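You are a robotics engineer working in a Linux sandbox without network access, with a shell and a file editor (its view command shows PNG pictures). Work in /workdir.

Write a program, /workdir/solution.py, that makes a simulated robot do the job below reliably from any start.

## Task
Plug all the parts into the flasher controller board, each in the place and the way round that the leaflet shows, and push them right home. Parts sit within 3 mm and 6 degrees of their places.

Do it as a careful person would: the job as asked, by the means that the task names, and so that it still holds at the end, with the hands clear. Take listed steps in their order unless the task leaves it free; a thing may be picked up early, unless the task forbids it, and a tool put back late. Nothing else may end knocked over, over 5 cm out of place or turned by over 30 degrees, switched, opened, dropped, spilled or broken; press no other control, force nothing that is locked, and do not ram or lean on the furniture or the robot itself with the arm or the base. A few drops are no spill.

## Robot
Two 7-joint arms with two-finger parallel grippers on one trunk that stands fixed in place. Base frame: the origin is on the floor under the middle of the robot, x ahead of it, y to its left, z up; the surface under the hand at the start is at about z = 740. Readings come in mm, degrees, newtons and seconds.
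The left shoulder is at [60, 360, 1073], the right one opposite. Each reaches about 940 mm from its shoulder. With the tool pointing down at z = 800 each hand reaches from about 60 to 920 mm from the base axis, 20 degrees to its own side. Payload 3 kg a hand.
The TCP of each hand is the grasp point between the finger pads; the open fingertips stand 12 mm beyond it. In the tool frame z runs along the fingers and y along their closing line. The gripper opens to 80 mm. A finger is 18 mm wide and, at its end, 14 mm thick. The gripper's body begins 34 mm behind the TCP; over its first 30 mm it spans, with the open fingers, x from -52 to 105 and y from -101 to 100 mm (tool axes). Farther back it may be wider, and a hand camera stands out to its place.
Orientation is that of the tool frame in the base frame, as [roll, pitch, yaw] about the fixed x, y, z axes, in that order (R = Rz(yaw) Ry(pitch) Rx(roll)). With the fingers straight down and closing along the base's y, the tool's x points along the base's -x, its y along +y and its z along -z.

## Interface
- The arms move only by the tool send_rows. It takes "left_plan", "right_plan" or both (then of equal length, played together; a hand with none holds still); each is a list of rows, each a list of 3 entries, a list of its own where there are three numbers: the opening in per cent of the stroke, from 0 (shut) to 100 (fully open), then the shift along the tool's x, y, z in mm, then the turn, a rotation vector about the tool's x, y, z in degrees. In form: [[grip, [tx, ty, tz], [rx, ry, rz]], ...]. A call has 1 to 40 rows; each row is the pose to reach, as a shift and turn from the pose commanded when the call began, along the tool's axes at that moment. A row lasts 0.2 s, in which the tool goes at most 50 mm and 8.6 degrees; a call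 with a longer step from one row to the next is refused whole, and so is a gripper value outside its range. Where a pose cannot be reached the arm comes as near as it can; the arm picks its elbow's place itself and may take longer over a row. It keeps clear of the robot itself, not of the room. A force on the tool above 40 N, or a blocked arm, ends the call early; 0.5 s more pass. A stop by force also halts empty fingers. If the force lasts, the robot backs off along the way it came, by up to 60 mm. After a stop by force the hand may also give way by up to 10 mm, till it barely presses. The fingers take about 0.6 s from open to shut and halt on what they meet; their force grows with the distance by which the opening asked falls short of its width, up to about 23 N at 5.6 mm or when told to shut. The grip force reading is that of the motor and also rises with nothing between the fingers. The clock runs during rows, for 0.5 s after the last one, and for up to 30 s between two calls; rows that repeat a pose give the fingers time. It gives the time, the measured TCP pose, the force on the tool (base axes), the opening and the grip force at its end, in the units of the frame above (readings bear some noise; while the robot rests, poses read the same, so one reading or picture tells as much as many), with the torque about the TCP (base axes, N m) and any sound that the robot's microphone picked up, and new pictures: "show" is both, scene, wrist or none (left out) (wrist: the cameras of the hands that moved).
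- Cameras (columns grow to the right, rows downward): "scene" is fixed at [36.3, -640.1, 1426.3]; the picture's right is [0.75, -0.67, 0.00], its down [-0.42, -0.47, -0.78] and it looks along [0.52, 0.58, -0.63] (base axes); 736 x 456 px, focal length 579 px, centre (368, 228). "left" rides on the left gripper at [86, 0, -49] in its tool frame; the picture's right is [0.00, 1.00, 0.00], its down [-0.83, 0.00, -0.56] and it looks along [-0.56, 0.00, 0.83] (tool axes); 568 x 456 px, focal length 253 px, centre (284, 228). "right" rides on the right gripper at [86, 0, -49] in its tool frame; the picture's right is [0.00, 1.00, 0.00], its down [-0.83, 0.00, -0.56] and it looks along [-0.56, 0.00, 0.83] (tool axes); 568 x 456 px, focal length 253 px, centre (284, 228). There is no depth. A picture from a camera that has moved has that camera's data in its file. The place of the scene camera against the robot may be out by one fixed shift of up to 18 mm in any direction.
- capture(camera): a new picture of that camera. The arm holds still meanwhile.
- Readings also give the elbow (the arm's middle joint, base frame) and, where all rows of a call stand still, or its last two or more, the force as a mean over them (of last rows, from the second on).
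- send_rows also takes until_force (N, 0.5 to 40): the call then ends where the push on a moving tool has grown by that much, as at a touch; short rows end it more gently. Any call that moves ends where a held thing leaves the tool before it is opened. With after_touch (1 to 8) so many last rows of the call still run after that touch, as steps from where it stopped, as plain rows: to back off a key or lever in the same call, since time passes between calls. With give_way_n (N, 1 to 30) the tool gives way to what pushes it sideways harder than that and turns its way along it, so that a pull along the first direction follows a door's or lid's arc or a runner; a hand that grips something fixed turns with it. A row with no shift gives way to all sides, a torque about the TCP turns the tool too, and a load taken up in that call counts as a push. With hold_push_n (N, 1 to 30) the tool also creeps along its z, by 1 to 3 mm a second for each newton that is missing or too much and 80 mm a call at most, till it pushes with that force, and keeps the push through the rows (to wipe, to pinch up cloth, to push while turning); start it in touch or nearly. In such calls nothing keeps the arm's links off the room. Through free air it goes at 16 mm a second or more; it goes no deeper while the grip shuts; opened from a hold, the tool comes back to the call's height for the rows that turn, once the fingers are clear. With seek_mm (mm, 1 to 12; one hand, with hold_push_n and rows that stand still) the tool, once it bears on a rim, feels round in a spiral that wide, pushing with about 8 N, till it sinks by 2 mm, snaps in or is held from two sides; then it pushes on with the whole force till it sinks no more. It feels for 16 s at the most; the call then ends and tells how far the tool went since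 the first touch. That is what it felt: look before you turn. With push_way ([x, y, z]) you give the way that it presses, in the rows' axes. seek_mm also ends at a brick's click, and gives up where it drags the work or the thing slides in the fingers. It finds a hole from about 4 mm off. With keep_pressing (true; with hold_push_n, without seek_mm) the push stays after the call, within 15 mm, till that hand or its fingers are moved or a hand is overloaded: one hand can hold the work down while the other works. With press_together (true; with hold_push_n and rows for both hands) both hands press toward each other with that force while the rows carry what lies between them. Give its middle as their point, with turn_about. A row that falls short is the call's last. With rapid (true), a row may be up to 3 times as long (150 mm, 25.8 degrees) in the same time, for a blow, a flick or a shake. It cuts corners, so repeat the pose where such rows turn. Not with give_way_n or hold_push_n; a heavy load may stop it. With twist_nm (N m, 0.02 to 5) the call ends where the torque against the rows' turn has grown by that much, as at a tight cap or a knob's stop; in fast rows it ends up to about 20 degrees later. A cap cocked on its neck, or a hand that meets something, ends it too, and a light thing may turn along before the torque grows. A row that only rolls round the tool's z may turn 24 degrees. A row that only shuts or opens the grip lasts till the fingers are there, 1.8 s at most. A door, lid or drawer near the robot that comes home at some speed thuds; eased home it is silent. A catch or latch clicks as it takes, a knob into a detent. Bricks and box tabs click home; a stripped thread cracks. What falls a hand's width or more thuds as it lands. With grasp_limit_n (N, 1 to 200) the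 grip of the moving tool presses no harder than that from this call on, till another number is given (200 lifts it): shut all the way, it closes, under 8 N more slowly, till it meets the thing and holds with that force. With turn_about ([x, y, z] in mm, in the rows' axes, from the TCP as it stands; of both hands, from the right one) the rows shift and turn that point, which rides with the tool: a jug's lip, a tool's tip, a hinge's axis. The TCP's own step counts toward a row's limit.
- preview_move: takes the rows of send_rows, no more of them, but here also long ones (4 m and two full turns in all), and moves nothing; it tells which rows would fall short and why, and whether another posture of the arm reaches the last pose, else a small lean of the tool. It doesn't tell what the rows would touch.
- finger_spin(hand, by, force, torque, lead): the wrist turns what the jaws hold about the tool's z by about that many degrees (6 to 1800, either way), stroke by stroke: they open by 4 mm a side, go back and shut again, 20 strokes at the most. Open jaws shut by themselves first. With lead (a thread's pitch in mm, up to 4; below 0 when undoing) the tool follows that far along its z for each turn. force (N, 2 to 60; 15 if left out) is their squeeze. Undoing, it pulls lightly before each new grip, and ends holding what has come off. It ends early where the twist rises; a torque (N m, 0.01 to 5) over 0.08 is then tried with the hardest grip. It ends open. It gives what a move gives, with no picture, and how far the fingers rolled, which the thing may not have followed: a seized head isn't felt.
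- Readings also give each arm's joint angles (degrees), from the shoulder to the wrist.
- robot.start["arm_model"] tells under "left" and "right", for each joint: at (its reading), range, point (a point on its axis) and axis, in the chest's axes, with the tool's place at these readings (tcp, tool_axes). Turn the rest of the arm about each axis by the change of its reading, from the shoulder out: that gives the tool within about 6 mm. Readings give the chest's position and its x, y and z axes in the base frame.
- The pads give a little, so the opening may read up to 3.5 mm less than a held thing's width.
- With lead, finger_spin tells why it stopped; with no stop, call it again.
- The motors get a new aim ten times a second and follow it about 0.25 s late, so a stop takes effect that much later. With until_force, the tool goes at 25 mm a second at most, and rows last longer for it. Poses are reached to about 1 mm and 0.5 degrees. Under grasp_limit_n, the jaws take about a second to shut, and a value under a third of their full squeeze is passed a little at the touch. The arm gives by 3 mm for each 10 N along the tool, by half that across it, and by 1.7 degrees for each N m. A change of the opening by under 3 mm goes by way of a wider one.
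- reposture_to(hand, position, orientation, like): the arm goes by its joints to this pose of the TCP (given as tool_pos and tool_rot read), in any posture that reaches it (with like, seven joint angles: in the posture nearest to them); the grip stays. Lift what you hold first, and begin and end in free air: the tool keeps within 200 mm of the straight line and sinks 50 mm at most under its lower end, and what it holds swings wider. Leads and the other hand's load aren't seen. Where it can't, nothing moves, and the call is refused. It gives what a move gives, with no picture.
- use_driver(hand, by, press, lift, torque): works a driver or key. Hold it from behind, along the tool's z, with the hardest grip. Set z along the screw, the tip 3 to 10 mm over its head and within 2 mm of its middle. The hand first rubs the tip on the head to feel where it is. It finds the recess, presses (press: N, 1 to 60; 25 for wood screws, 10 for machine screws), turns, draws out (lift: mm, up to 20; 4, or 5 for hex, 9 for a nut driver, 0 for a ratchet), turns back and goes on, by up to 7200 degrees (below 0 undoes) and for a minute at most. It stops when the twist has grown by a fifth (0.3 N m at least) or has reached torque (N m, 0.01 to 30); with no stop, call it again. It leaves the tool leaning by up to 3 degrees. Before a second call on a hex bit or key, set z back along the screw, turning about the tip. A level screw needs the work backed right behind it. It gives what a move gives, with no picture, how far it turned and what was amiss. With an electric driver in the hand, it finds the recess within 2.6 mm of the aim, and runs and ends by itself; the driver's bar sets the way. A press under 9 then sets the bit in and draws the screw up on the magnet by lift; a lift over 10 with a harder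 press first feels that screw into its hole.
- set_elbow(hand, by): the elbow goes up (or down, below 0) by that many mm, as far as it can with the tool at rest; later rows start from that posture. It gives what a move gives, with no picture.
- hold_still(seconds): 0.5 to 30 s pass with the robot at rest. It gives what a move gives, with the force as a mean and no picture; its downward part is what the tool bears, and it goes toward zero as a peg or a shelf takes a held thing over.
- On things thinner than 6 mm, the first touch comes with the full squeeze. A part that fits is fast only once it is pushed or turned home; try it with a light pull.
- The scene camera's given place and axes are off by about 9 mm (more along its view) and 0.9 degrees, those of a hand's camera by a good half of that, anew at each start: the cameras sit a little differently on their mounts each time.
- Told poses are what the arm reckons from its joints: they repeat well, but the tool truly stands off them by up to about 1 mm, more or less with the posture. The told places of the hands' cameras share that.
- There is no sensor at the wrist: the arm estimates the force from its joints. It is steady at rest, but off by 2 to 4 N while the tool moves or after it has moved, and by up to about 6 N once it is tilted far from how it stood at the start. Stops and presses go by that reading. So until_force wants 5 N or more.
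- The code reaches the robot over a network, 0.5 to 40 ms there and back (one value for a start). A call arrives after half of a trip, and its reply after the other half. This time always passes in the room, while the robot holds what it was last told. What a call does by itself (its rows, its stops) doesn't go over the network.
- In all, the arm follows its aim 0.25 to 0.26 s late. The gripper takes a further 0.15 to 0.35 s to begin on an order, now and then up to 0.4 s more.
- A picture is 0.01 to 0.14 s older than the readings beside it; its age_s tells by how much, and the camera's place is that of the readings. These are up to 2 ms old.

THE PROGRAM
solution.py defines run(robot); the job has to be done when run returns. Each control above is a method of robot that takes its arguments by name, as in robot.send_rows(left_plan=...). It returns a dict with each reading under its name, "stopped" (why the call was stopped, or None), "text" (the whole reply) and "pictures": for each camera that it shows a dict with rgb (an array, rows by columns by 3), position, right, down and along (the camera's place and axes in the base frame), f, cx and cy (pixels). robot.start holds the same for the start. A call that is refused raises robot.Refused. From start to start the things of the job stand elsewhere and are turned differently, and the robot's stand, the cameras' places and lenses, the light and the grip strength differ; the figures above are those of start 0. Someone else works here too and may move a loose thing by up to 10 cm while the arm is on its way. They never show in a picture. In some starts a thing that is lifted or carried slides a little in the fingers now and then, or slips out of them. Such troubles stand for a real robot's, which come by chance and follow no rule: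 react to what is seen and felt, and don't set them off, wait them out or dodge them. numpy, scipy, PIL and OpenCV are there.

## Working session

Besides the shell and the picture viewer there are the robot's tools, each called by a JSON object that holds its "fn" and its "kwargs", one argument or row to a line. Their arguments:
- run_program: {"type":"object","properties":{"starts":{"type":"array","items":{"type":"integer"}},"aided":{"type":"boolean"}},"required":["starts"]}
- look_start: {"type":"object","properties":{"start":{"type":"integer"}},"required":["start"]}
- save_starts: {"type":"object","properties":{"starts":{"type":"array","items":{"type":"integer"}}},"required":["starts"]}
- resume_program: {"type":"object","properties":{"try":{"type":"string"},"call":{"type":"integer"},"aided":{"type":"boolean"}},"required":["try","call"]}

Start 0 reads:
time_s: 0.0
left_tool_pos: [595.1, 197.3, 1043.4]
left_tool_rot: [-180.0, 0.0, 180.0]
left_wrist_force: [0.0, 0.0, 0.0]
left_wrist_torque: [0.0, 0.0, 0.0]
left_width: 80.0
left_grasp_force: 0.0
left_joint angles: [9.4, 3.6, 7.6, 118.4, -0.6, 58.1, 17.3]
left_elbow: [158.0, 332.9, 1383.1]
right_tool_pos: [592.2, -313.8, 1072.4]
right_tool_rot: [-180.0, 0.0, -180.0]
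right_wrist_force: [0.0, 0.0, 0.0]
right_wrist_torque: [0.0, 0.0, 0.0]
right_width: 80.0
right_grasp_force: 0.1
right_joint angles: [4.6, -2.3, 0.4, 121.1, 0.0, 61.2, 5.0]
right_elbow: [129.9, -353.9, 1392.0]
chest position: [-0.0, 0.1, 1072.9]
chest axes: [[1.0, 0.0, 0.0], [0.0, 1.0, 0.0], [0.0, 0.0, 1.0]]
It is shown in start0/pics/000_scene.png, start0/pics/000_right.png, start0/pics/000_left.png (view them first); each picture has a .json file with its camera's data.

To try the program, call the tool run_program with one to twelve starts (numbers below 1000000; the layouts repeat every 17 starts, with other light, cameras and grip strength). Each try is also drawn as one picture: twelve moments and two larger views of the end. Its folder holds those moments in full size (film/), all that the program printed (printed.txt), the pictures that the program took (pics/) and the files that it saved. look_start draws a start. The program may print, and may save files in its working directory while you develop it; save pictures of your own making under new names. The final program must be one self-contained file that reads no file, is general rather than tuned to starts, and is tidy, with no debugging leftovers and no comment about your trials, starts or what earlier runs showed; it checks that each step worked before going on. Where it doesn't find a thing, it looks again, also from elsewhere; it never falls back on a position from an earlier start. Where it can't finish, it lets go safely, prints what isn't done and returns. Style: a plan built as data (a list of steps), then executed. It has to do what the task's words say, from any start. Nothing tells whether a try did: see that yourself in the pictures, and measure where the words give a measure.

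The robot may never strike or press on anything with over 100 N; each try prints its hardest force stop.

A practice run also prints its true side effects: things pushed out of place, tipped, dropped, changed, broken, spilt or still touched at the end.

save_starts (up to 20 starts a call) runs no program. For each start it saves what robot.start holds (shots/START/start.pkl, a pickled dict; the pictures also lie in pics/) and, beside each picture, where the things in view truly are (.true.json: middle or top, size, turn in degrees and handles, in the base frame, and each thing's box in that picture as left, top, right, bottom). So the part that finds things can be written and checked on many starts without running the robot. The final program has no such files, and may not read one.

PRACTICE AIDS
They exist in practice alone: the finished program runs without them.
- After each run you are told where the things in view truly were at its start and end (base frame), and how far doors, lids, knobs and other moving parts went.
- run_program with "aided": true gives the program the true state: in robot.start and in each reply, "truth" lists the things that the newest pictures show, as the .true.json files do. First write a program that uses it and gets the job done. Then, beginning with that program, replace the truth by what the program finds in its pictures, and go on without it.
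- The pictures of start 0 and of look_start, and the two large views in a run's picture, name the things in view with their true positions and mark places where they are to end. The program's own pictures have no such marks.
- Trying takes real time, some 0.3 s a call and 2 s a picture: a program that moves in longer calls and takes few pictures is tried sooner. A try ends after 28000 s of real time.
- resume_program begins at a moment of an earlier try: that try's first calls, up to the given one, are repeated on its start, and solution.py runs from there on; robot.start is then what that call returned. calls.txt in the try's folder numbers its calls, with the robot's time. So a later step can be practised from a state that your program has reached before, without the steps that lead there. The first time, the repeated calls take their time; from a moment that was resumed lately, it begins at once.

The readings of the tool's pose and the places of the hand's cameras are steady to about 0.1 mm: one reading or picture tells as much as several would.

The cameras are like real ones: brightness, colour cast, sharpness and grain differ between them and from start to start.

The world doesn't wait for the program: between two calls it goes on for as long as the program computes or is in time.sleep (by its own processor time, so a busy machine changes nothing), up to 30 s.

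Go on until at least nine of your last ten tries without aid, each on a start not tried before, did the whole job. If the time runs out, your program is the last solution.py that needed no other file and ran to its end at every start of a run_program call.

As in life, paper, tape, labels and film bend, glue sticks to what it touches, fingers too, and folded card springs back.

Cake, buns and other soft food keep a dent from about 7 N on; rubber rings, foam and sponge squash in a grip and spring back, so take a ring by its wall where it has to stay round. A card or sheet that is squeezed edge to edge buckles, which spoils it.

```bash
cd /workdir; ls -laR . | head -50; cat start0/pics/*.json; nproc; free -g; python3 -V
```

```text
.:
total 16
drwxr-xr-x  4 agent agent 4096 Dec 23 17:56 .
drwxr-xr-x 22 root  root  4096 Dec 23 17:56 ..
drwxr-xr-x  2 agent agent 4096 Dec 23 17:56 pics
drwxr-xr-x  3 agent agent 4096 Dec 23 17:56 start0

./pics:
total 8
drwxr-xr-x 2 agent agent 4096 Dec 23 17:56 .
drwxr-xr-x 4 agent agent 4096 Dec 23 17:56 ..

./start0:
total 12
drwxr-xr-x 3 agent agent 4096 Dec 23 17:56 .
drwxr-xr-x 4 agent agent 4096 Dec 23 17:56 ..
drwxr-xr-x 2 agent agent 4096 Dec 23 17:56 pics

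./start0/pics:
total 1240
drwxr-xr-x 2 agent agent   4096 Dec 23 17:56 .
drwxr-xr-x 3 agent agent   4096 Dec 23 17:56 ..
-rw-r--r-- 1 agent agent    192 Jan  1  1970 000_left.json
-rw-r--r-- 1 agent agent 364349 Jan  1  1970 000_left.png
-rw-r--r-- 1 agent agent    194 Jan  1  1970 000_right.json
-rw-r--r-- 1 agent agent 372166 Jan  1  1970 000_right.png
-rw-r--r-- 1 agent agent    195 Jan  1  1970 000_scene.json
-rw-r--r-- 1 agent agent 508217 Jan  1  1970 000_scene.png
{"position": [509.2, 197.5, 1092.1], "right": [0.0001, 1.0, -0.0006], "down": [0.8266, 0.0002, 0.563], "along": [0.563, -0.0005, -0.8266], "f": 252.8, "cx": 284.0, "cy": 228.0, "age_s": 0.093}{"position": [505.8, -313.3, 1121.6], "right": [0.0001, 1.0, -0.0013], "down": [0.8266, 0.0007, 0.5628], "along": [0.5628, -0.0012, -0.8266], "f": 252.8, "cx": 284.0, "cy": 228.0, "age_s": 0.09}{"position": [36.3, -640.1, 1426.3], "right": [0.7452, -0.6668, 0.0], "down": [-0.4197, -0.469, -0.7771], "along": [0.5182, 0.5791, -0.6294], "f": 578.8, "cx": 368.0, "cy": 228.0, "age_s": 0.084}2
               total        used        free      shared  buff/cache   available
Mem:               3           0           3           0           0           3
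Swap:              0           0           0
Python 3.13.15
```

View /workdir/start0/pics/000_scene.png

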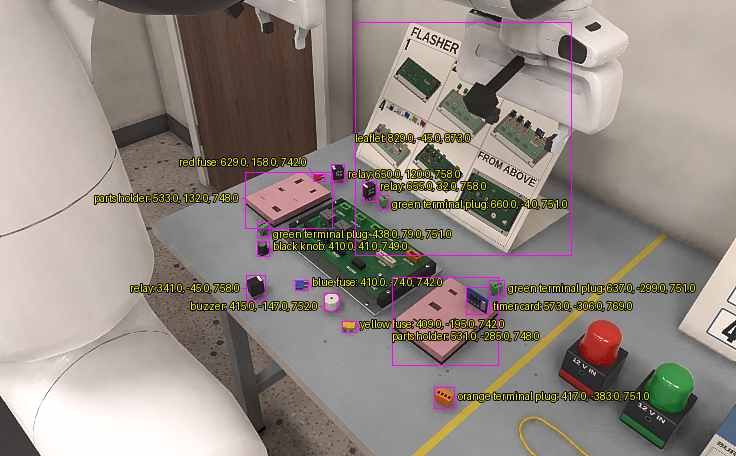

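View /workdir/start0/pics/000_right.png

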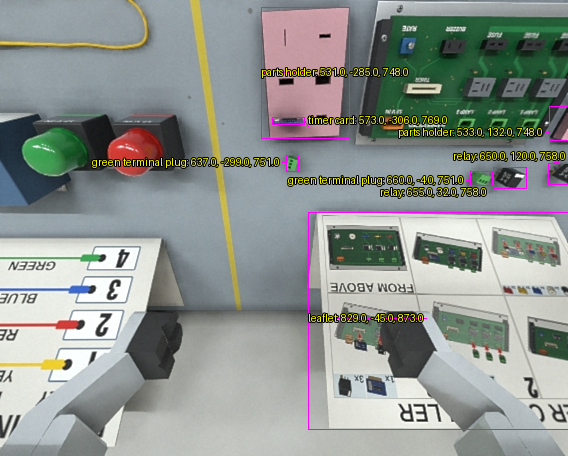

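View /workdir/start0/pics/000_left.png

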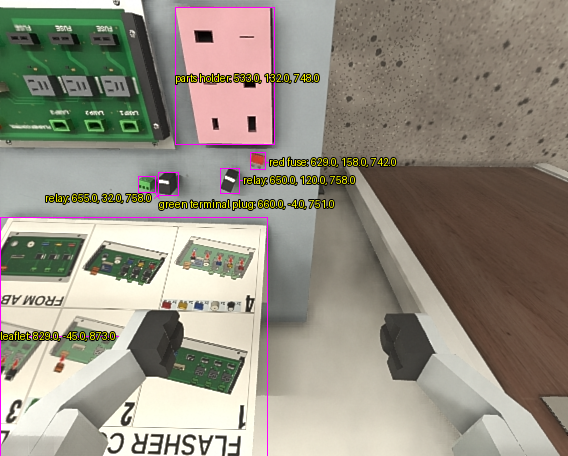

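{"fn": "save_starts", "kwargs": {
  "starts": [0,1,2,3,4,5,6,7,8,9,10,11,12,13,14,15,16]
}}

```text
shots/0: start.pkl, pics/000_scene.true.json, pics/000_right.true.json, pics/000_left.true.json
shots/1: start.pkl, pics/000_scene.true.json, pics/000_right.true.json, pics/000_left.true.json
shots/2: start.pkl, pics/000_scene.true.json, pics/000_right.true.json, pics/000_left.true.json
shots/3: start.pkl, pics/000_scene.true.json, pics/000_right.true.json, pics/000_left.true.json
shots/4: start.pkl, pics/000_scene.true.json, pics/000_right.true.json, pics/000_left.true.json
shots/5: start.pkl, pics/000_scene.true.json, pics/000_right.true.json, pics/000_left.true.json
shots/6: start.pkl, pics/000_scene.true.json, pics/000_right.true.json, pics/000_left.true.json
shots/7: start.pkl, pics/000_scene.true.json, pics/000_right.true.json, pics/000_left.true.json
shots/8: start.pkl, pics/000_scene.true.json, pics/000_right.true.json, pics/000_left.true.json
shots/9: start.pkl, pics/000_scene.true.json, pics/000_right.true.json, pics/000_left.true.json
shots/10: start.pkl, pics/000_scene.true.json, pics/000_right.true.json, pics/000_left.true.json
shots/11: start.pkl, pics/000_scene.true.json, pics/000_right.true.json, pics/000_left.true.json
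shots/12: start.pkl, pics/000_scene.true.json, pics/000_right.true.json, pics/000_left.true.json
shots/13: start.pkl, pics/000_scene.true.json, pics/000_right.true.json, pics/000_left.true.json
shots/14: start.pkl, pics/000_scene.true.json, pics/000_right.true.json, pics/000_left.true.json
shots/15: start.pkl, pics/000_scene.true.json, pics/000_right.true.json, pics/000_left.true.json
shots/16: start.pkl, pics/000_scene.true.json, pics/000_right.true.json, pics/000_left.true.json
```

{"fn": "look_start", "kwargs": {
  "start": 1
}}

```text
time_s: 0.0
left_tool_pos: [510.6, 147.9, 1054.1]
left_tool_rot: [-180.0, 0.0, -180.0]
left_wrist_force: [0.0, 0.0, 0.0]
left_wrist_torque: [0.0, 0.0, 0.0]
left_width: 80.1
left_grasp_force: 0.0
left_joint angles: [19.8, -7.4, 5.3, 129.7, 0.8, 57.6, 24.6]
left_elbow: [96.0, 339.0, 1397.0]
right_tool_pos: [629.6, -300.7, 1007.9]
right_tool_rot: [180.0, 0.0, 180.0]
right_wrist_force: [0.0, 0.0, 0.0]
right_wrist_torque: [0.0, 0.0, 0.0]
right_width: 80.1
right_grasp_force: 0.3
right_joint angles: [5.5, 8.0, 0.4, 118.1, -0.1, 53.9, 6.0]
right_elbow: [184.8, -346.8, 1374.0]
chest position: [-0.0, -0.0, 1073.0]
chest axes: [[1.0, 0.0, 0.0], [0.0, 1.0, 0.0], [0.0, 0.0, 1.0]]
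pictures: runs/002_start1/pics/000_scene.png, runs/002_start1/pics/000_right.png, runs/002_start1/pics/000_left.png
```

```bash
cd /workdir; ls shots/0 shots/0/pics; cat shots/0/pics/000_scene.true.json; echo; cat shots/0/pics/000_right.true.json; python3 -c "
import pickle
d=pickle.load(open('shots/0/start.pkl','rb'))
for k,v in d.items():
    if k!='pictures': print(k,v)
print({k:(v if k!='rgb' else v.shape) for k,v in d['pictures']['left'].items()})
"; pip list 2>/dev/null
```

```text
shots/0:
pics
start.pkl

shots/0/pics:
000_left.json
000_left.png
000_left.true.json
000_right.json
000_right.png
000_right.true.json
000_scene.json
000_scene.png
000_scene.true.json
{"time_s": 0.0, "things": [{"name": "relay", "centre": [655.0, 32.0, 758.0], "size": [23.0, 16.0, 37.0], "yaw": -9.0, "tilt": 0, "foot_top_z": [740.0, 777.0], "box": [362, 181, 376, 201]}, {"name": "red fuse", "centre": [629.0, 158.0, 742.0], "size": [19.0, 5.0, 19.0], "yaw": -106.0, "tilt": 88, "foot_top_z": [739.0, 745.0], "box": [313, 174, 325, 181]}, {"name": "green terminal plug", "centre": [438.0, 79.0, 751.0], "size": [16.0, 14.0, 23.0], "yaw": 8.0, "tilt": 0, "foot_top_z": [740.0, 763.0], "box": [257, 222, 269, 237]}, {"name": "relay", "centre": [650.0, 120.0, 758.0], "size": [23.0, 16.0, 37.0], "yaw": -25.0, "tilt": 0, "foot_top_z": [740.0, 777.0], "box": [331, 164, 344, 183]}, {"name": "yellow fuse", "centre": [409.0, -195.0, 742.0], "size": [19.0, 5.0, 19.0], "yaw": 132.0, "tilt": 88, "foot_top_z": [739.0, 745.0], "box": [342, 321, 356, 332]}, {"name": "green terminal plug", "centre": [660.0, -4.0, 751.0], "size": [16.0, 14.0, 23.0], "yaw": -106.0, "tilt": 0, "foot_top_z": [740.0, 763.0], "box": [378, 195, 388, 209]}, {"name": "relay", "centre": [341.0, -45.0, 758.0], "size": [23.0, 16.0, 37.0],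 "yaw": 172.0, "tilt": 0, "foot_top_z": [740.0, 777.0], "box": [246, 275, 265, 300]}, {"name": "blue fuse", "centre": [410.0, -74.0, 742.0], "size": [19.0, 5.0, 19.0], "yaw": -133.0, "tilt": 88, "foot_top_z": [739.0, 745.0], "box": [295, 280, 308, 290]}, {"name": "green terminal plug", "centre": [637.0, -299.0, 751.0], "size": [16.0, 14.0, 23.0], "yaw": 164.0, "tilt": 0, "foot_top_z": [740.0, 763.0], "box": [489, 280, 504, 296]}, {"name": "orange terminal plug", "centre": [417.0, -383.0, 751.0], "size": [22.0, 14.0, 23.0], "yaw": 106.0, "tilt": 0, "foot_top_z": [740.0, 763.0], "box": [434, 387, 454, 408]}, {"name": "timer card", "centre": [573.0, -306.0, 769.0], "size": [40.0, 5.0, 40.0], "yaw": -87.0, "tilt": 3, "foot_top_z": [749.0, 789.0], "box": [466, 287, 489, 314]}, {"name": "buzzer", "centre": [415.0, -147.0, 752.0], "size": [23.0, 23.0, 24.0], "yaw": -47.0, "tilt": 0, "foot_top_z": [740.0, 764.0], "box": [324, 293, 339, 311]}, {"name": "black knob", "centre": [410.0, 41.0, 749.0], "size": [21.0, 20.0, 18.0], "yaw": -94.0, "tilt": 0, "foot_top_z": [740.0, 758.0], "box": [257, 241, 269, 256]}, {"name": "parts holder", "centre": [533.0, 132.0, 748.0], "size": [100.0, 140.0, 17.0], "yaw": -90.0, "tilt": 0, "foot_top_z": [740.0, 757.0], "box": [245, 172, 332, 228]}, {"name": "parts holder", "centre": [531.0, -285.0, 748.0], "size": [100.0, 140.0, 17.0], "yaw": -87.0, "tilt": 0, "foot_top_z": [740.0, 757.0], "box": [392, 277, 498, 365]}, {"name": "leaflet", "centre": [829.0, -45.0, 873.0], "size": [420.0, 193.0, 265.0], "yaw": -91.0, "tilt": 0, "foot_top_z": [740.0, 1005.0], "box": [355, 22, 571, 255]}]}
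{"time_s": 0.0, "things": [{"name": "relay", "centre": [655.0, 32.0, 758.0], "size": [23.0, 16.0, 37.0], "yaw": -9.0, "tilt": 0, "foot_top_z": [740.0, 777.0], "box": [493, 167, 526, 188]}, {"name": "red fuse", "centre": [629.0, 158.0, 742.0], "size": [19.0, 5.0, 19.0], "yaw": -106.0, "tilt": 88, "foot_top_z": [739.0, 745.0]}, {"name": "green terminal plug", "centre": [438.0, 79.0, 751.0], "size": [16.0, 14.0, 23.0], "yaw": 8.0, "tilt": 0, "foot_top_z": [740.0, 763.0]}, {"name": "relay", "centre": [650.0, 120.0, 758.0], "size": [23.0, 16.0, 37.0], "yaw": -25.0, "tilt": 0, "foot_top_z": [740.0, 777.0], "box": [548, 163, 568, 184]}, {"name": "yellow fuse", "centre": [409.0, -195.0, 742.0], "size": [19.0, 5.0, 19.0], "yaw": 132.0, "tilt": 88, "foot_top_z": [739.0, 745.0]}, {"name": "green terminal plug", "centre": [660.0, -4.0, 751.0], "size": [16.0, 14.0, 23.0], "yaw": -106.0, "tilt": 0, "foot_top_z": [740.0, 763.0], "box": [470, 171, 492, 185]}, {"name": "relay", "centre": [341.0, -45.0, 758.0], "size": [23.0, 16.0, 37.0], "yaw": 172.0, "tilt": 0, "foot_top_z": [740.0, 777.0]}, {"name": "blue fuse", "centre": [410.0, -74.0, 742.0], "size": [19.0, 5.0, 19.0], "yaw": -133.0, "tilt": 88, "foot_top_z": [739.0, 745.0]}, {"name": "green terminal plug", "centre": [637.0, -299.0, 751.0], "size": [16.0, 14.0, 23.0], "yaw": 164.0, "tilt": 0, "foot_top_z": [740.0, 763.0], "box": [286, 155, 298, 171]}, {"name": "orange terminal plug", "centre": [417.0, -383.0, 751.0], "size": [22.0, 14.0, 23.0], "yaw": 106.0, "tilt": 0, "foot_top_z": [740.0, 763.0]}, {"name": "timer card", "centre": [573.0, -306.0, 769.0], "size": [40.0, 5.0, 40.0], "yaw": -87.0, "tilt": 3, "foot_top_z": [749.0, 789.0], "box": [272, 117, 304, 124]}, {"name": "buzzer", "centre": [415.0, -147.0, 752.0], "size": [23.0, 23.0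, 24.0], "yaw": -47.0, "tilt": 0, "foot_top_z": [740.0, 764.0]}, {"name": "black knob", "centre": [410.0, 41.0, 749.0], "size": [21.0, 20.0, 18.0], "yaw": -94.0, "tilt": 0, "foot_top_z": [740.0, 758.0]}, {"name": "parts holder", "centre": [533.0, 132.0, 748.0], "size": [100.0, 140.0, 17.0], "yaw": -90.0, "tilt": 0, "foot_top_z": [740.0, 757.0], "box": [549, 106, 568, 140]}, {"name": "parts holder", "centre": [531.0, -285.0, 748.0], "size": [100.0, 140.0, 17.0], "yaw": -87.0, "tilt": 0, "foot_top_z": [740.0, 757.0], "box": [261, 7, 349, 138]}, {"name": "leaflet", "centre": [829.0, -45.0, 873.0], "size": [420.0, 193.0, 265.0], "yaw": -91.0, "tilt": 0, "foot_top_z": [740.0, 1005.0], "box": [308, 212, 568, 429]}]}stopped None
text time_s: 0.0
left_tool_pos: [595.1, 197.3, 1043.4]
left_tool_rot: [-180.0, 0.0, 180.0]
left_wrist_force: [0.0, 0.0, 0.0]
left_wrist_torque: [0.0, 0.0, 0.0]
left_width: 80.0
left_grasp_force: 0.0
left_joint angles: [9.4, 3.6, 7.6, 118.4, -0.6, 58.1, 17.3]
left_elbow: [158.0, 332.9, 1383.1]
right_tool_pos: [592.2, -313.8, 1072.4]
right_tool_rot: [-180.0, 0.0, -180.0]
right_wrist_force: [0.0, 0.0, 0.0]
right_wrist_torque: [0.0, 0.0, 0.0]
right_width: 80.0
right_grasp_force: 0.1
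right_joint angles: [4.6, -2.3, 0.4, 121.1, 0.0, 61.2, 5.0]
right_elbow: [129.9, -353.9, 1392.0]
chest position: [-0.0, 0.1, 1072.9]
chest axes: [[1.0, 0.0, 0.0], [0.0, 1.0, 0.0], [0.0, 0.0, 1.0]]
time_s 0.0
left_tool_pos [595.1, 197.3, 1043.4]
left_tool_rot [-180.0, 0.0, 180.0]
left_wrist_force [0.0, 0.0, 0.0]
left_wrist_torque [0.0, 0.0, 0.0]
left_width 80.0
left_grasp_force 0.0
left_joint angles [9.4, 3.6, 7.6, 118.4, -0.6, 58.1, 17.3]
left_elbow [158.0, 332.9, 1383.1]
right_tool_pos [592.2, -313.8, 1072.4]
right_tool_rot [-180.0, 0.0, -180.0]
right_wrist_force [0.0, 0.0, 0.0]
right_wrist_torque [0.0, 0.0, 0.0]
right_width 80.0
right_grasp_force 0.1
right_joint angles [4.6, -2.3, 0.4, 121.1, 0.0, 61.2, 5.0]
right_elbow [129.9, -353.9, 1392.0]
chest position [-0.0, 0.1, 1072.9]
chest axes [[1.0, 0.0, 0.0], [0.0, 1.0, 0.0], [0.0, 0.0, 1.0]]
arm_model {'left': {'at': [9.42, 3.56, 7.59, 118.37, -0.57, 58.11, 17.28], 'range': [[-164.0, 164.0], [-99.0, 99.0], [-164.0, 164.0], [6.0, 174.0], [-164.0, 164.0], [-33.0, 179.0], [-209.0, 119.0]], 'point': [[60.0, 360.0, 0.0], [60.0, 360.0, 0.0], [79.4, 356.8, 315.4], [158.1, 332.7, 310.3], [511.2, 223.6, 177.4], [511.2, 223.6, 177.4], [595.2, 197.4, 70.4]], 'axis': [[0.0, 0.0, -1.0], [0.1637, 0.9865, 0.0], [-0.0613, 0.0102, -0.9981], [0.2924, 0.9563, -0.0082], [-0.8106, 0.2524, 0.5284], [0.2974, 0.9548, 0.0002], [0.0001, -0.0002, 1.0]], 'slides': [False, False, False, False, False, False, False], 'tcp': [595.2, 197.4, -29.6], 'tool_axes': [[-1.0, 0.0003, 0.0001], [0.0003, 1.0, 0.0002], [-0.0001, 0.0002, -1.0]]}, 'right': {'at': [4.57, -2.28, 0.36, 121.07, -0.03, 61.22, 4.96], 'range': [[-164.0, 164.0], [-99.0, 99.0], [-164.0, 164.0], [6.0, 174.0], [-164.0, 164.0], [-33.0, 179.0], [-209.0, 119.0]], 'point': [[60.0, -360.0, 0.0], [60.0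, -360.0, 0.0], [47.5, -361.0, 315.8], [129.6, -353.9, 319.0], [504.5, -321.6, 206.4], [504.5, -321.6, 206.4], [592.1, -314.1, 99.4]], 'axis': [[0.0, 0.0, 1.0], [-0.0797, 0.9968, 0.0], [-0.0397, -0.0032, 0.9992], [-0.086, 0.9963, -0.0003], [0.8731, 0.0752, -0.4816], [-0.0862, 0.9963, -0.0007], [-0.0001, -0.0007, -1.0]], 'slides': [False, False, False, False, False, False, False], 'tcp': [592.1, -314.1, -0.6], 'tool_axes': [[-1.0, 0.0003, 0.0001], [0.0003, 1.0, -0.0007], [-0.0001, -0.0007, -1.0]]}}
{'position': array([ 509.2,  197.5, 1092.1]), 'right': array([ 1.e-04,  1.e+00, -6.e-04]), 'down': array([8.266e-01, 2.000e-04, 5.630e-01]), 'along': array([ 5.630e-01, -5.000e-04, -8.266e-01]), 'f': 252.8, 'cx': 284.0, 'cy': 228.0, 'age_s': 0.093, 'rgb': (456, 568, 3)}
```

View /workdir/runs/002_start1/pics/000_scene.png

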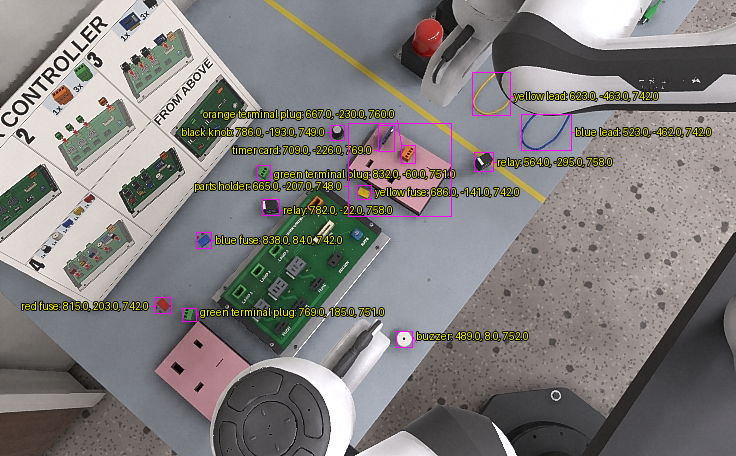

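View /workdir/runs/002_start1/pics/000_right.png

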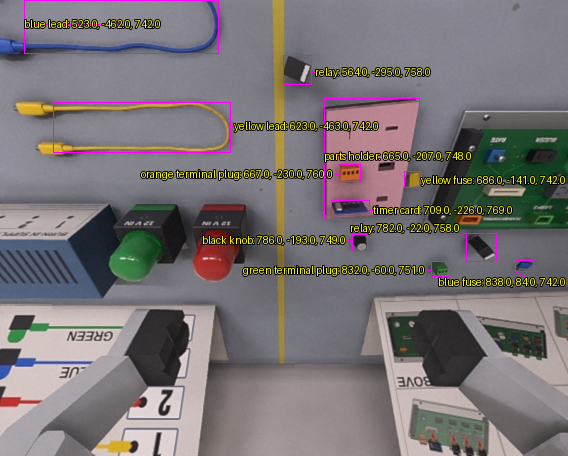

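```bash
cd /workdir; mkdir -p tmp; cat > tmp/mont.py <<'E'
import pickle, numpy as np, cv2, json
ims=[]
for s in range(17):
    d=pickle.load(open(f'shots/{s}/start.pkl','rb'))
    im=d['pictures']['scene']['rgb'].copy()
    cv2.putText(im,str(s),(10,30),0,1,(255,255,0),2)
    ims.append(im)
    print(s,d['left_tool_pos'],d['right_tool_pos'],d['chest position'],d['pictures']['scene']['position'],d['pictures']['scene']['f'],d['pictures']['left']['f'],d['pictures']['right']['f'], im.shape)
ims.append(ims[0]*0)
for k in range(3):
    m=np.vstack([np.hstack(ims[6*k+2*i:6*k+2*i+2]) for i in range(3)])
    cv2.imwrite(f'tmp/m{k}.png',m[...,::-1])
for s in range(17):
    T={}
    for c in ['scene','left','right']:
        for t in json.load(open(f'shots/{s}/pics/000_{c}.true.json'))['things']:
            T[(t['name'],tuple(t['centre']))]=t
    print('---',s)
    for k in sorted(T):
        t=T[k]; print('  ',t['name'],t['centre'],t['size'],t['yaw'],t['tilt'],t['foot_top_z'])
E
python3 tmp/mont.py
```

```text
0 [595.1, 197.3, 1043.4] [592.2, -313.8, 1072.4] [-0.0, 0.1, 1072.9] [  36.3 -640.1 1426.3] 578.8 252.8 252.8 (456, 736, 3)
1 [510.6, 147.9, 1054.1] [629.6, -300.7, 1007.9] [-0.0, -0.0, 1073.0] [ 482.4   91.7 1747. ] 620.4 252.8 252.8 (456, 736, 3)
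2 [593.8, 301.4, 1061.5] [490.0, -200.9, 1091.3] [0.1, 0.1, 1073.2] [ -33.9  586.5 1428.1] 626.4 252.8 252.8 (456, 736, 3)
3 [478.2, 82.7, 1052.9] [535.0, -315.9, 1024.3] [0.2, 0.1, 1073.2] [ 544.5  481.8 1484.1] 528.9 252.8 252.8 (456, 736, 3)
4 [525.7, 301.8, 1083.4] [623.1, -118.8, 1055.2] [0.1, 0.1, 1073.0] [ 171.6 -532.1 1317.3] 604.1 252.8 252.8 (456, 736, 3)
5 [500.0, 164.8, 1000.8] [484.5, -302.3, 1050.2] [0.0, 0.1, 1073.1] [ 264.3  714.3 1332. ] 626.4 252.8 252.8 (456, 736, 3)
6 [590.9, 309.3, 1051.6] [656.1, -237.6, 1029.8] [-0.0, -0.0, 1073.2] [ 244.1 -588.8 1409.4] 602.4 252.8 252.8 (456, 736, 3)
7 [651.2, 131.9, 1027.6] [567.7, -349.0, 1006.2] [-0.1, -0.0, 1073.0] [ 589.2 -807.9 1382. ] 538.0 252.8 252.8 (456, 736, 3)
8 [415.0, 321.4, 1094.2] [482.5, -51.4, 1031.4] [-0.1, -0.0, 1073.0] [  95.8  917.  1706.3] 626.4 252.8 252.8 (456, 736, 3)
9 [538.4, 268.9, 1053.4] [554.6, -197.3, 1046.6] [-0.1, -0.1, 1073.1] [ 357.7 -121.6 1717.2] 521.8 252.8 252.8 (456, 736, 3)
10 [657.5, 165.1, 1030.5] [475.3, -205.0, 1051.5] [-0.2, 0.1, 1072.9] [ 164.1  567.8 1342.8] 587.9 252.8 252.8 (456, 736, 3)
11 [546.3, 184.6, 1081.0] [499.9, -229.9, 1036.2] [-0.1, -0.1, 1073.0] [ 446.4  692.1 1425.5] 613.2 252.8 252.8 (456, 736, 3)
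12 [523.6, 216.2, 1062.1] [578.1, -362.2, 1031.6] [0.0, 0.2, 1073.0] [ 195.3  667.8 1333.6] 536.2 252.8 252.8 (456, 736, 3)
13 [529.5, 310.7, 1046.1] [629.2, -181.4, 1040.1] [-0.1, 0.1, 1072.9] [ -96.2 -306.5 1525.5] 626.4 252.8 252.8 (456, 736, 3)
14 [558.7, 156.5, 1024.1] [500.4, -365.2, 1043.0] [-0.3, -0.1, 1073.1] [ 461.8 -726.  1401.4] 568.1 252.8 252.8 (456, 736, 3)
15 [478.5, 228.5, 1012.7] [465.2, -237.5, 1049.1] [-0.1, 0.0, 1072.9] [ 454.1  682.3 1423.4] 491.2 252.8 252.8 (456, 736, 3)
16 [506.3, 262.5, 1090.0] [519.7, -222.9, 1053.9] [0.1, 0.1, 1072.9] [ 444.   635.8 1427.3] 626.4 252.8 252.8 (456, 736, 3)
--- 0
   black knob [410.0, 41.0, 749.0] [21.0, 20.0, 18.0] -94.0 0 [740.0, 758.0]
   blue fuse [410.0, -74.0, 742.0] [19.0, 5.0, 19.0] -133.0 88 [739.0, 745.0]
   buzzer [415.0, -147.0, 752.0] [23.0, 23.0, 24.0] -47.0 0 [740.0, 764.0]
   green terminal plug [438.0, 79.0, 751.0] [16.0, 14.0, 23.0] 8.0 0 [740.0, 763.0]
   green terminal plug [637.0, -299.0, 751.0] [16.0, 14.0, 23.0] 164.0 0 [740.0, 763.0]
   green terminal plug [660.0, -4.0, 751.0] [16.0, 14.0, 23.0] -106.0 0 [740.0, 763.0]
   leaflet [829.0, -45.0, 873.0] [420.0, 193.0, 265.0] -91.0 0 [740.0, 1005.0]
   orange terminal plug [417.0, -383.0, 751.0] [22.0, 14.0, 23.0] 106.0 0 [740.0, 763.0]
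   parts holder [531.0, -285.0, 748.0] [100.0, 140.0, 17.0] -87.0 0 [740.0, 757.0]
   parts holder [533.0, 132.0, 748.0] [100.0, 140.0, 17.0] -90.0 0 [740.0, 757.0]
   red fuse [629.0, 158.0, 742.0] [19.0, 5.0, 19.0] -106.0 88 [739.0, 745.0]
   relay [341.0, -45.0, 758.0] [23.0, 16.0, 37.0] 172.0 0 [740.0, 777.0]
   relay [650.0, 120.0, 758.0] [23.0, 16.0, 37.0] -25.0 0 [740.0, 777.0]
   relay [655.0, 32.0, 758.0] [23.0, 16.0, 37.0] -9.0 0 [740.0, 777.0]
   timer card [573.0, -306.0, 769.0] [40.0, 5.0, 40.0] -87.0 3 [749.0, 789.0]
   yellow fuse [409.0, -195.0, 742.0] [19.0, 5.0, 19.0] 132.0 88 [739.0, 745.0]
--- 1
   black knob [786.0, -193.0, 749.0] [21.0, 20.0, 18.0] -72.0 0 [740.0, 758.0]
   blue fuse [838.0, 84.0, 742.0] [19.0, 5.0, 19.0] -100.0 88 [739.0, 745.0]Traceback (most recent call last):
  File "/workdir/tmp/mont.py", line 20, in <module>
    t=T[k]; print('  ',t['name'],t['centre'],t['size'],t['yaw'],t['tilt'],t['foot_top_z'])
                                             ~^^^^^^^^
KeyError: 'size'
```

```bash
cd /workdir; sed -i "s/t\['size'\],t\['yaw'\],t\['tilt'\],t\['foot_top_z'\]/t.get('size'),t.get('yaw'),t.get('tilt'),t.get('foot_top_z')/; s/print('  ',t\['name'\],t\['centre'\]/print('  ',t['name'],t.get('centre')/" tmp/mont.py; python3 tmp/mont.py | tail -n +18 | sed 's/\.0//g; s/ terminal//; s/, /,/g' | grep -v lead | awk '{$1=$1};1' | cut -c1-80 | tr '\n' ';' | sed 's/---/\n/g' | sed 's/\[21,20,18\]//g; s/\[19,5,19\]//g; s/\[23,23,24\]//g; s/\[16,14,23\]//g; s/\[23,16,37\]//g; s/\[22,14,23\]//g; s/\[100,140,17\]//g; s/\[40,5,40\]//g; s/\[7[0-9]*,[0-9]*\];/;/g'
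```

```text
 0;black knob [410,41,749]  -94 0 ;blue fuse [410,-74,742]  -133 88 ;buzzer [415,-147,752]  -47 0 ;green plug [438,79,751]  8 0 ;green plug [637,-299,751]  164 0 ;green plug [660,-4,751]  -106 0 ;leaflet [829,-45,873] [420,193,265] -91 0 ;orange plug [417,-383,751]  106 0 ;parts holder [531,-285,748]  -87 0 ;parts holder [533,132,748]  -90 0 ;red fuse [629,158,742]  -106 88 ;relay [341,-45,758]  172 0 ;relay [650,120,758]  -25 0 ;relay [655,32,758]  -9 0 ;timer card [573,-306,769]  -87 3 ;yellow fuse [409,-195,742]  132 88 ;
 1;black knob [786,-193,749]  -72 0 ;blue fuse [838,84,742]  -100 88 ;buzzer [489,8,752]  72 0 ;green plug [518,274,751]  -13 0 ;green plug [769,185,751]  -62 0 ;green plug [832,-60,751]  100 0 ;orange plug [667,-230,760]  95 0 ;parts holder [665,-207,748]  -85 0 ;red fuse [815,203,742]  -3 88 ;relay [536,144,758]  13 0 ;relay [564,-295,758]  -110 0 ;relay [782,-22,758]  -133 0 ;timer card [709,-226,769]  -85 3 ;yellow fuse [686,-141,742]  -167 88 ;
 2;black knob [647,-28,749]  -58 0 ;blue fuse [649,404,742]  63 88 ;buzzer [643,146,752]  -156 0 ;green plug [425,281,751]  -39 0 ;green plug [568,-15,751]  -80 0 ;green plug [646,217,751]  -79 0 ;orange plug [649,-193,751]  3 0 ;parts holder [532,316,748]  -87 0 ;parts holder [534,-99,748]  -90 0 ;red fuse [490,374,742]  179 88 ;relay [343,137,758]  -111 0 ;relay [422,44,758]  -85 0 ;relay [673,93,758]  -74 0 ;timer card [575,-122,769]  -90 3 ;yellow fuse [352,8,742]  38 88 ;
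 3;black knob [498,-395,749]  -122 0 ;blue fuse [554,-134,742]  62 88 ;buzzer [621,-409,752]  -123 0 ;green plug [486,126,751]  90 0 ;green plug [568,-24,751]  160 0 ;green plug [799,-342,751]  98 0 ;orange plug [706,-408,751]  75 0 ;parts holder [672,-283,748]  -86 0 ;parts holder [683,132,748]  -90 0 ;red fuse [836,-46,742]  -16 88 ;relay [552,-80,758]  -96 0 ;relay [572,68,748]  83 90 ;relay [894,117,758]  -12 0 ;timer card [715,-303,769]  -86 3 ;yellow fuse [808,-92,742]  -81 88 ;
 4;black knob [405,77,749]  93 0 ;blue fuse [454,346,742]  94 88 ;buzzer [715,3,752]  162 0 ;green plug [593,362,760]  -89 0 ;green plug [637,317,760]  1 0 ;green plug [717,-84,751]  -131 0 ;leaflet [893,43,873] [420,193,265] -83 0 ;orange plug [456,-118,751]  -170 0 ;parts holder [593,339,748]  -89 0 ;parts holder [614,-111,748]  -87 0 ;red fuse [420,192,742]  5 88 ;relay [480,137,748]  91 90 ;relay [723,357,758]  -176 0 ;relay [736,175,758]  56 0 ;timer card [656,-132,769]  -87 3 ;yellow fuse [432,-52,742]  60 88 ;
 5;black knob [636,-310,749]  18 0 ;blue fuse [419,276,742]  124 88 ;buzzer [423,-85,752]  89 0 ;green plug [712,-56,751]  31 0 ;green plug [728,47,751]  -81 0 ;green plug [745,285,751]  -47 0 ;orange plug [682,-223,751]  84 0 ;parts holder [583,-192,748]  -90 0 ;parts holder [583,232,748]  -90 0 ;red fuse [405,89,742]  163 88 ;relay [422,31,758]  -52 0 ;relay [464,98,758]  25 0 ;relay [675,166,758]  171 0 ;timer card [625,-215,769]  -90 3 ;yellow fuse [581,-127,742]  72 88 ;
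 6;black knob [340,60,749]  4 0 ;blue fuse [405,57,742]  85 88 ;buzzer [664,22,752]  -10 0 ;green plug [375,303,751]  -158 0 ;green plug [430,-24,751]  95 0 ;green plug [551,262,751]  139 0 ;leaflet [819,52,873] [420,193,265] -91 0 ;orange plug [664,-204,751]  -124 0 ;parts holder [533,-92,748]  -90 0 ;parts holder [533,332,748]  -90 0 ;red fuse [637,237,742]  -79 88 ;relay [383,105,758]  -31 0 ;relay [667,75,758]  -17 0 ;relay [669,184,758]  143 0 ;timer card [575,-115,769]  -90 3 ;yellow fuse [535,-193,742]  16 88 ;
 7;black knob [820,-421,749]  -175 0 ;blue fuse [631,-186,742]  145 88 ;buzzer [646,-244,752]  61 0 ;green plug [625,162,748]  -31 90 ;green plug [782,60,751]  144 0 ;green plug [873,-323,751]  -8 0 ;orange plug [705,-404,751]  -117 0 ;parts holder [733,132,748]  -90 0 ;parts holder [752,-308,748]  -92 0 ;red fuse [563,77,742]  -90 88 ;relay [592,-243,758]  -96 0 ;relay [599,-86,758]  -101 0 ;relay [843,149,758]  -32 0 ;timer card [793,-333,769]  -92 3 ;yellow fuse [595,-17,742]  134 88 ;
 8;black knob [337,-16,749]  175 0 ;blue fuse [655,192,742]  -154 88 ;buzzer [421,165,752]  118 0 ;green plug [332,335,751]  -109 0 ;green plug [534,259,751]  179 0 ;green plug [674,-61,751]  -101 0 ;orange plug [571,-160,760]  98 0 ;parts holder [533,332,748]  -90 0 ;parts holder [568,-137,748]  -82 0 ;red fuse [420,247,742]  -31 88 ;relay [368,201,758]  8 0 ;relay [529,395,758]  -42 0 ;relay [650,250,758]  135 0 ;timer card [612,-154,769]  -82 3 ;yellow fuse [399,-108,742]  130 88 ;
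 9;black knob [753,154,749]  -125 0 ;blue fuse [437,226,742]  -36 88 ;buzzer [814,-19,752]  104 0 ;green plug [570,374,751]  85 0 ;green plug [717,228,748]  -84 90 ;green plug [755,-133,751]  86 0 ;orange plug [709,-235,751]  -127 0 ;parts holder [633,-142,748]  -90 0 ;parts holder [683,319,748]  -91 0 ;red fuse [439,166,742]  13 88 ;relay [452,-13,758]  -66 0 ;relay [485,197,758]  -66 0 ;relay [524,111,758]  176 0 ;timer card [675,-165,769]  -90 3 ;yellow fuse [499,-79,742]  -53 88 ;
 10;black knob [530,-182,749]  12 0 ;blue fuse [526,121,742]  -67 88 ;buzzer [439,-203,752]  22 0 ;green plug [447,43,751]  -136 0 ;green plug [597,-174,751]  -77 0 ;green plug [679,116,747]  -33 90 ;leaflet [945,-49,873] [420,193,265] -85 0 ;orange plug [674,-287,760]  83 0 ;parts holder [633,182,748]  -90 0 ;parts holder [677,-265,748]  -97 0 ;red fuse [773,-131,742]  87 88 ;relay [472,-18,758]  171 0 ;relay [520,-60,758]  178 0 ;relay [545,258,758]  21 0 ;timer card [716,-293,769]  -97 3 ;yellow fuse [398,-292,742]  13 88 ;
 11;black knob [789,-210,749]  71 0 ;blue fuse [577,167,742]  79 88 ;buzzer [518,-126,752]  -86 0 ;green plug [750,-280,751]  -89 0 ;green plug [777,253,747]  -99 90 ;green plug [832,200,751]  -13 0 ;orange plug [705,-277,751]  65 0 ;parts holder [669,-177,748]  -95 0 ;parts holder [683,232,748]  -90 0 ;red fuse [839,310,742]  163 88 ;relay [521,189,758]  119 0 ;relay [540,0,758]  11 0 ;relay [775,-151,758]  36 0 ;timer card [709,-204,769]  -95 3 ;yellow fuse [805,-32,742]  -144 88 ;
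 12;black knob [582,-236,749]  128 0 ;blue fuse [719,33,742]  -76 88 ;buzzer [692,-116,752]  -84 0 ;green plug [563,-69,751]  -162 0 ;green plug [620,360,751]  2 0 ;green plug [715,257,751]  -137 0 ;orange plug [583,-165,760]  90 0 ;parts holder [583,282,748]  -90 0 ;red fuse [472,316,742]  102 88 ;relay [459,47,758]  19 0 ;relay [705,-204,758]  -180 0 ;relay [707,145,758]  -46 0 ;timer card [625,-165,769]  -90 3 ;yellow fuse [433,-117,742]  144 88 ;
 13;black knob [307,95,749]  -139 0 ;blue fuse [602,80,742]  -74 88 ;buzzer [589,20,752]  117 0 ;green plug [497,337,760]  -85 0 ;green plug [608,-73,751]  34 0 ;green plug [632,240,751]  137 0 ;leaflet [768,-16,873] [420,193,265] -99 0 ;parts holder [409,-142,748]  -90 0 ;parts holder [499,314,748]  -85 0 ;red fuse [337,47,742]  -65 88 ;relay [561,-91,758]  -153 0 ;relay [599,187,758]  161 0 ;relay [604,126,758]  -126 0 ;timer card [451,-164,769]  -90 3 ;yellow fuse [319,-6,742]  110 88 ;
 14;black knob [626,-345,749]  -36 0 ;blue fuse [755,142,742]  128 88 ;buzzer [760,-121,752]  -132 0 ;green plug [484,257,751]  -110 0 ;green plug [726,-268,751]  68 0 ;green plug [734,197,747]  84 90 ;orange plug [622,-271,760]  83 0 ;parts holder [625,-248,748]  -97 0 ;parts holder [633,182,748]  -90 0 ;red fuse [504,-84,742]  -94 88 ;relay [456,5,758]  -104 0 ;relay [504,55,758]  78 0 ;relay [772,-35,758]  -25 0 ;timer card [664,-275,769]  -97 3 ;yellow fuse [495,-186,742]  -89 88 ;
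 15;black knob [444,-169,749]  -155 0 ;blue fuse [568,334,742]  -36 88 ;buzzer [426,-36,752]  -52 0 ;green plug [591,254,760]  -86 0 ;green plug [697,85,751]  -91 0 ;green plug [730,-211,751]  -149 0 ;orange plug [699,-286,751]  130 0 ;parts holder [593,231,748]  -86 0 ;parts holder [598,-192,748]  -91 0 ;red fuse [421,55,742]  171 88 ;relay [481,225,758]  75 0 ;relay [701,140,758]  -58 0 ;relay [729,13,758]  -27 0 ;timer card [639,-216,769]  -91 3 ;yellow fuse [466,12,742]  -151 88 ;
 16;black knob [491,-59,749]  -102 0 ;blue fuse [509,137,742]  -25 88 ;buzzer [519,-175,752]  -29 0 ;green plug [506,207,751]  165 0 ;green plug [708,-57,757]  101 0 ;green plug [772,202,751]  68 0 ;orange plug [750,-13,751]  26 0 ;parts holder [633,232,748]  -90 0 ;parts holder [642,-204,748]  -84 0 ;red fuse [449,64,742]  29 88 ;relay [514,45,758]  -165 0 ;relay [677,159,758]  32 0 ;relay [753,-124,758]  130 0 ;timer card [686,-223,769]  -84 3 ;yellow fuse [529,-267,742]  75 88 ;
```

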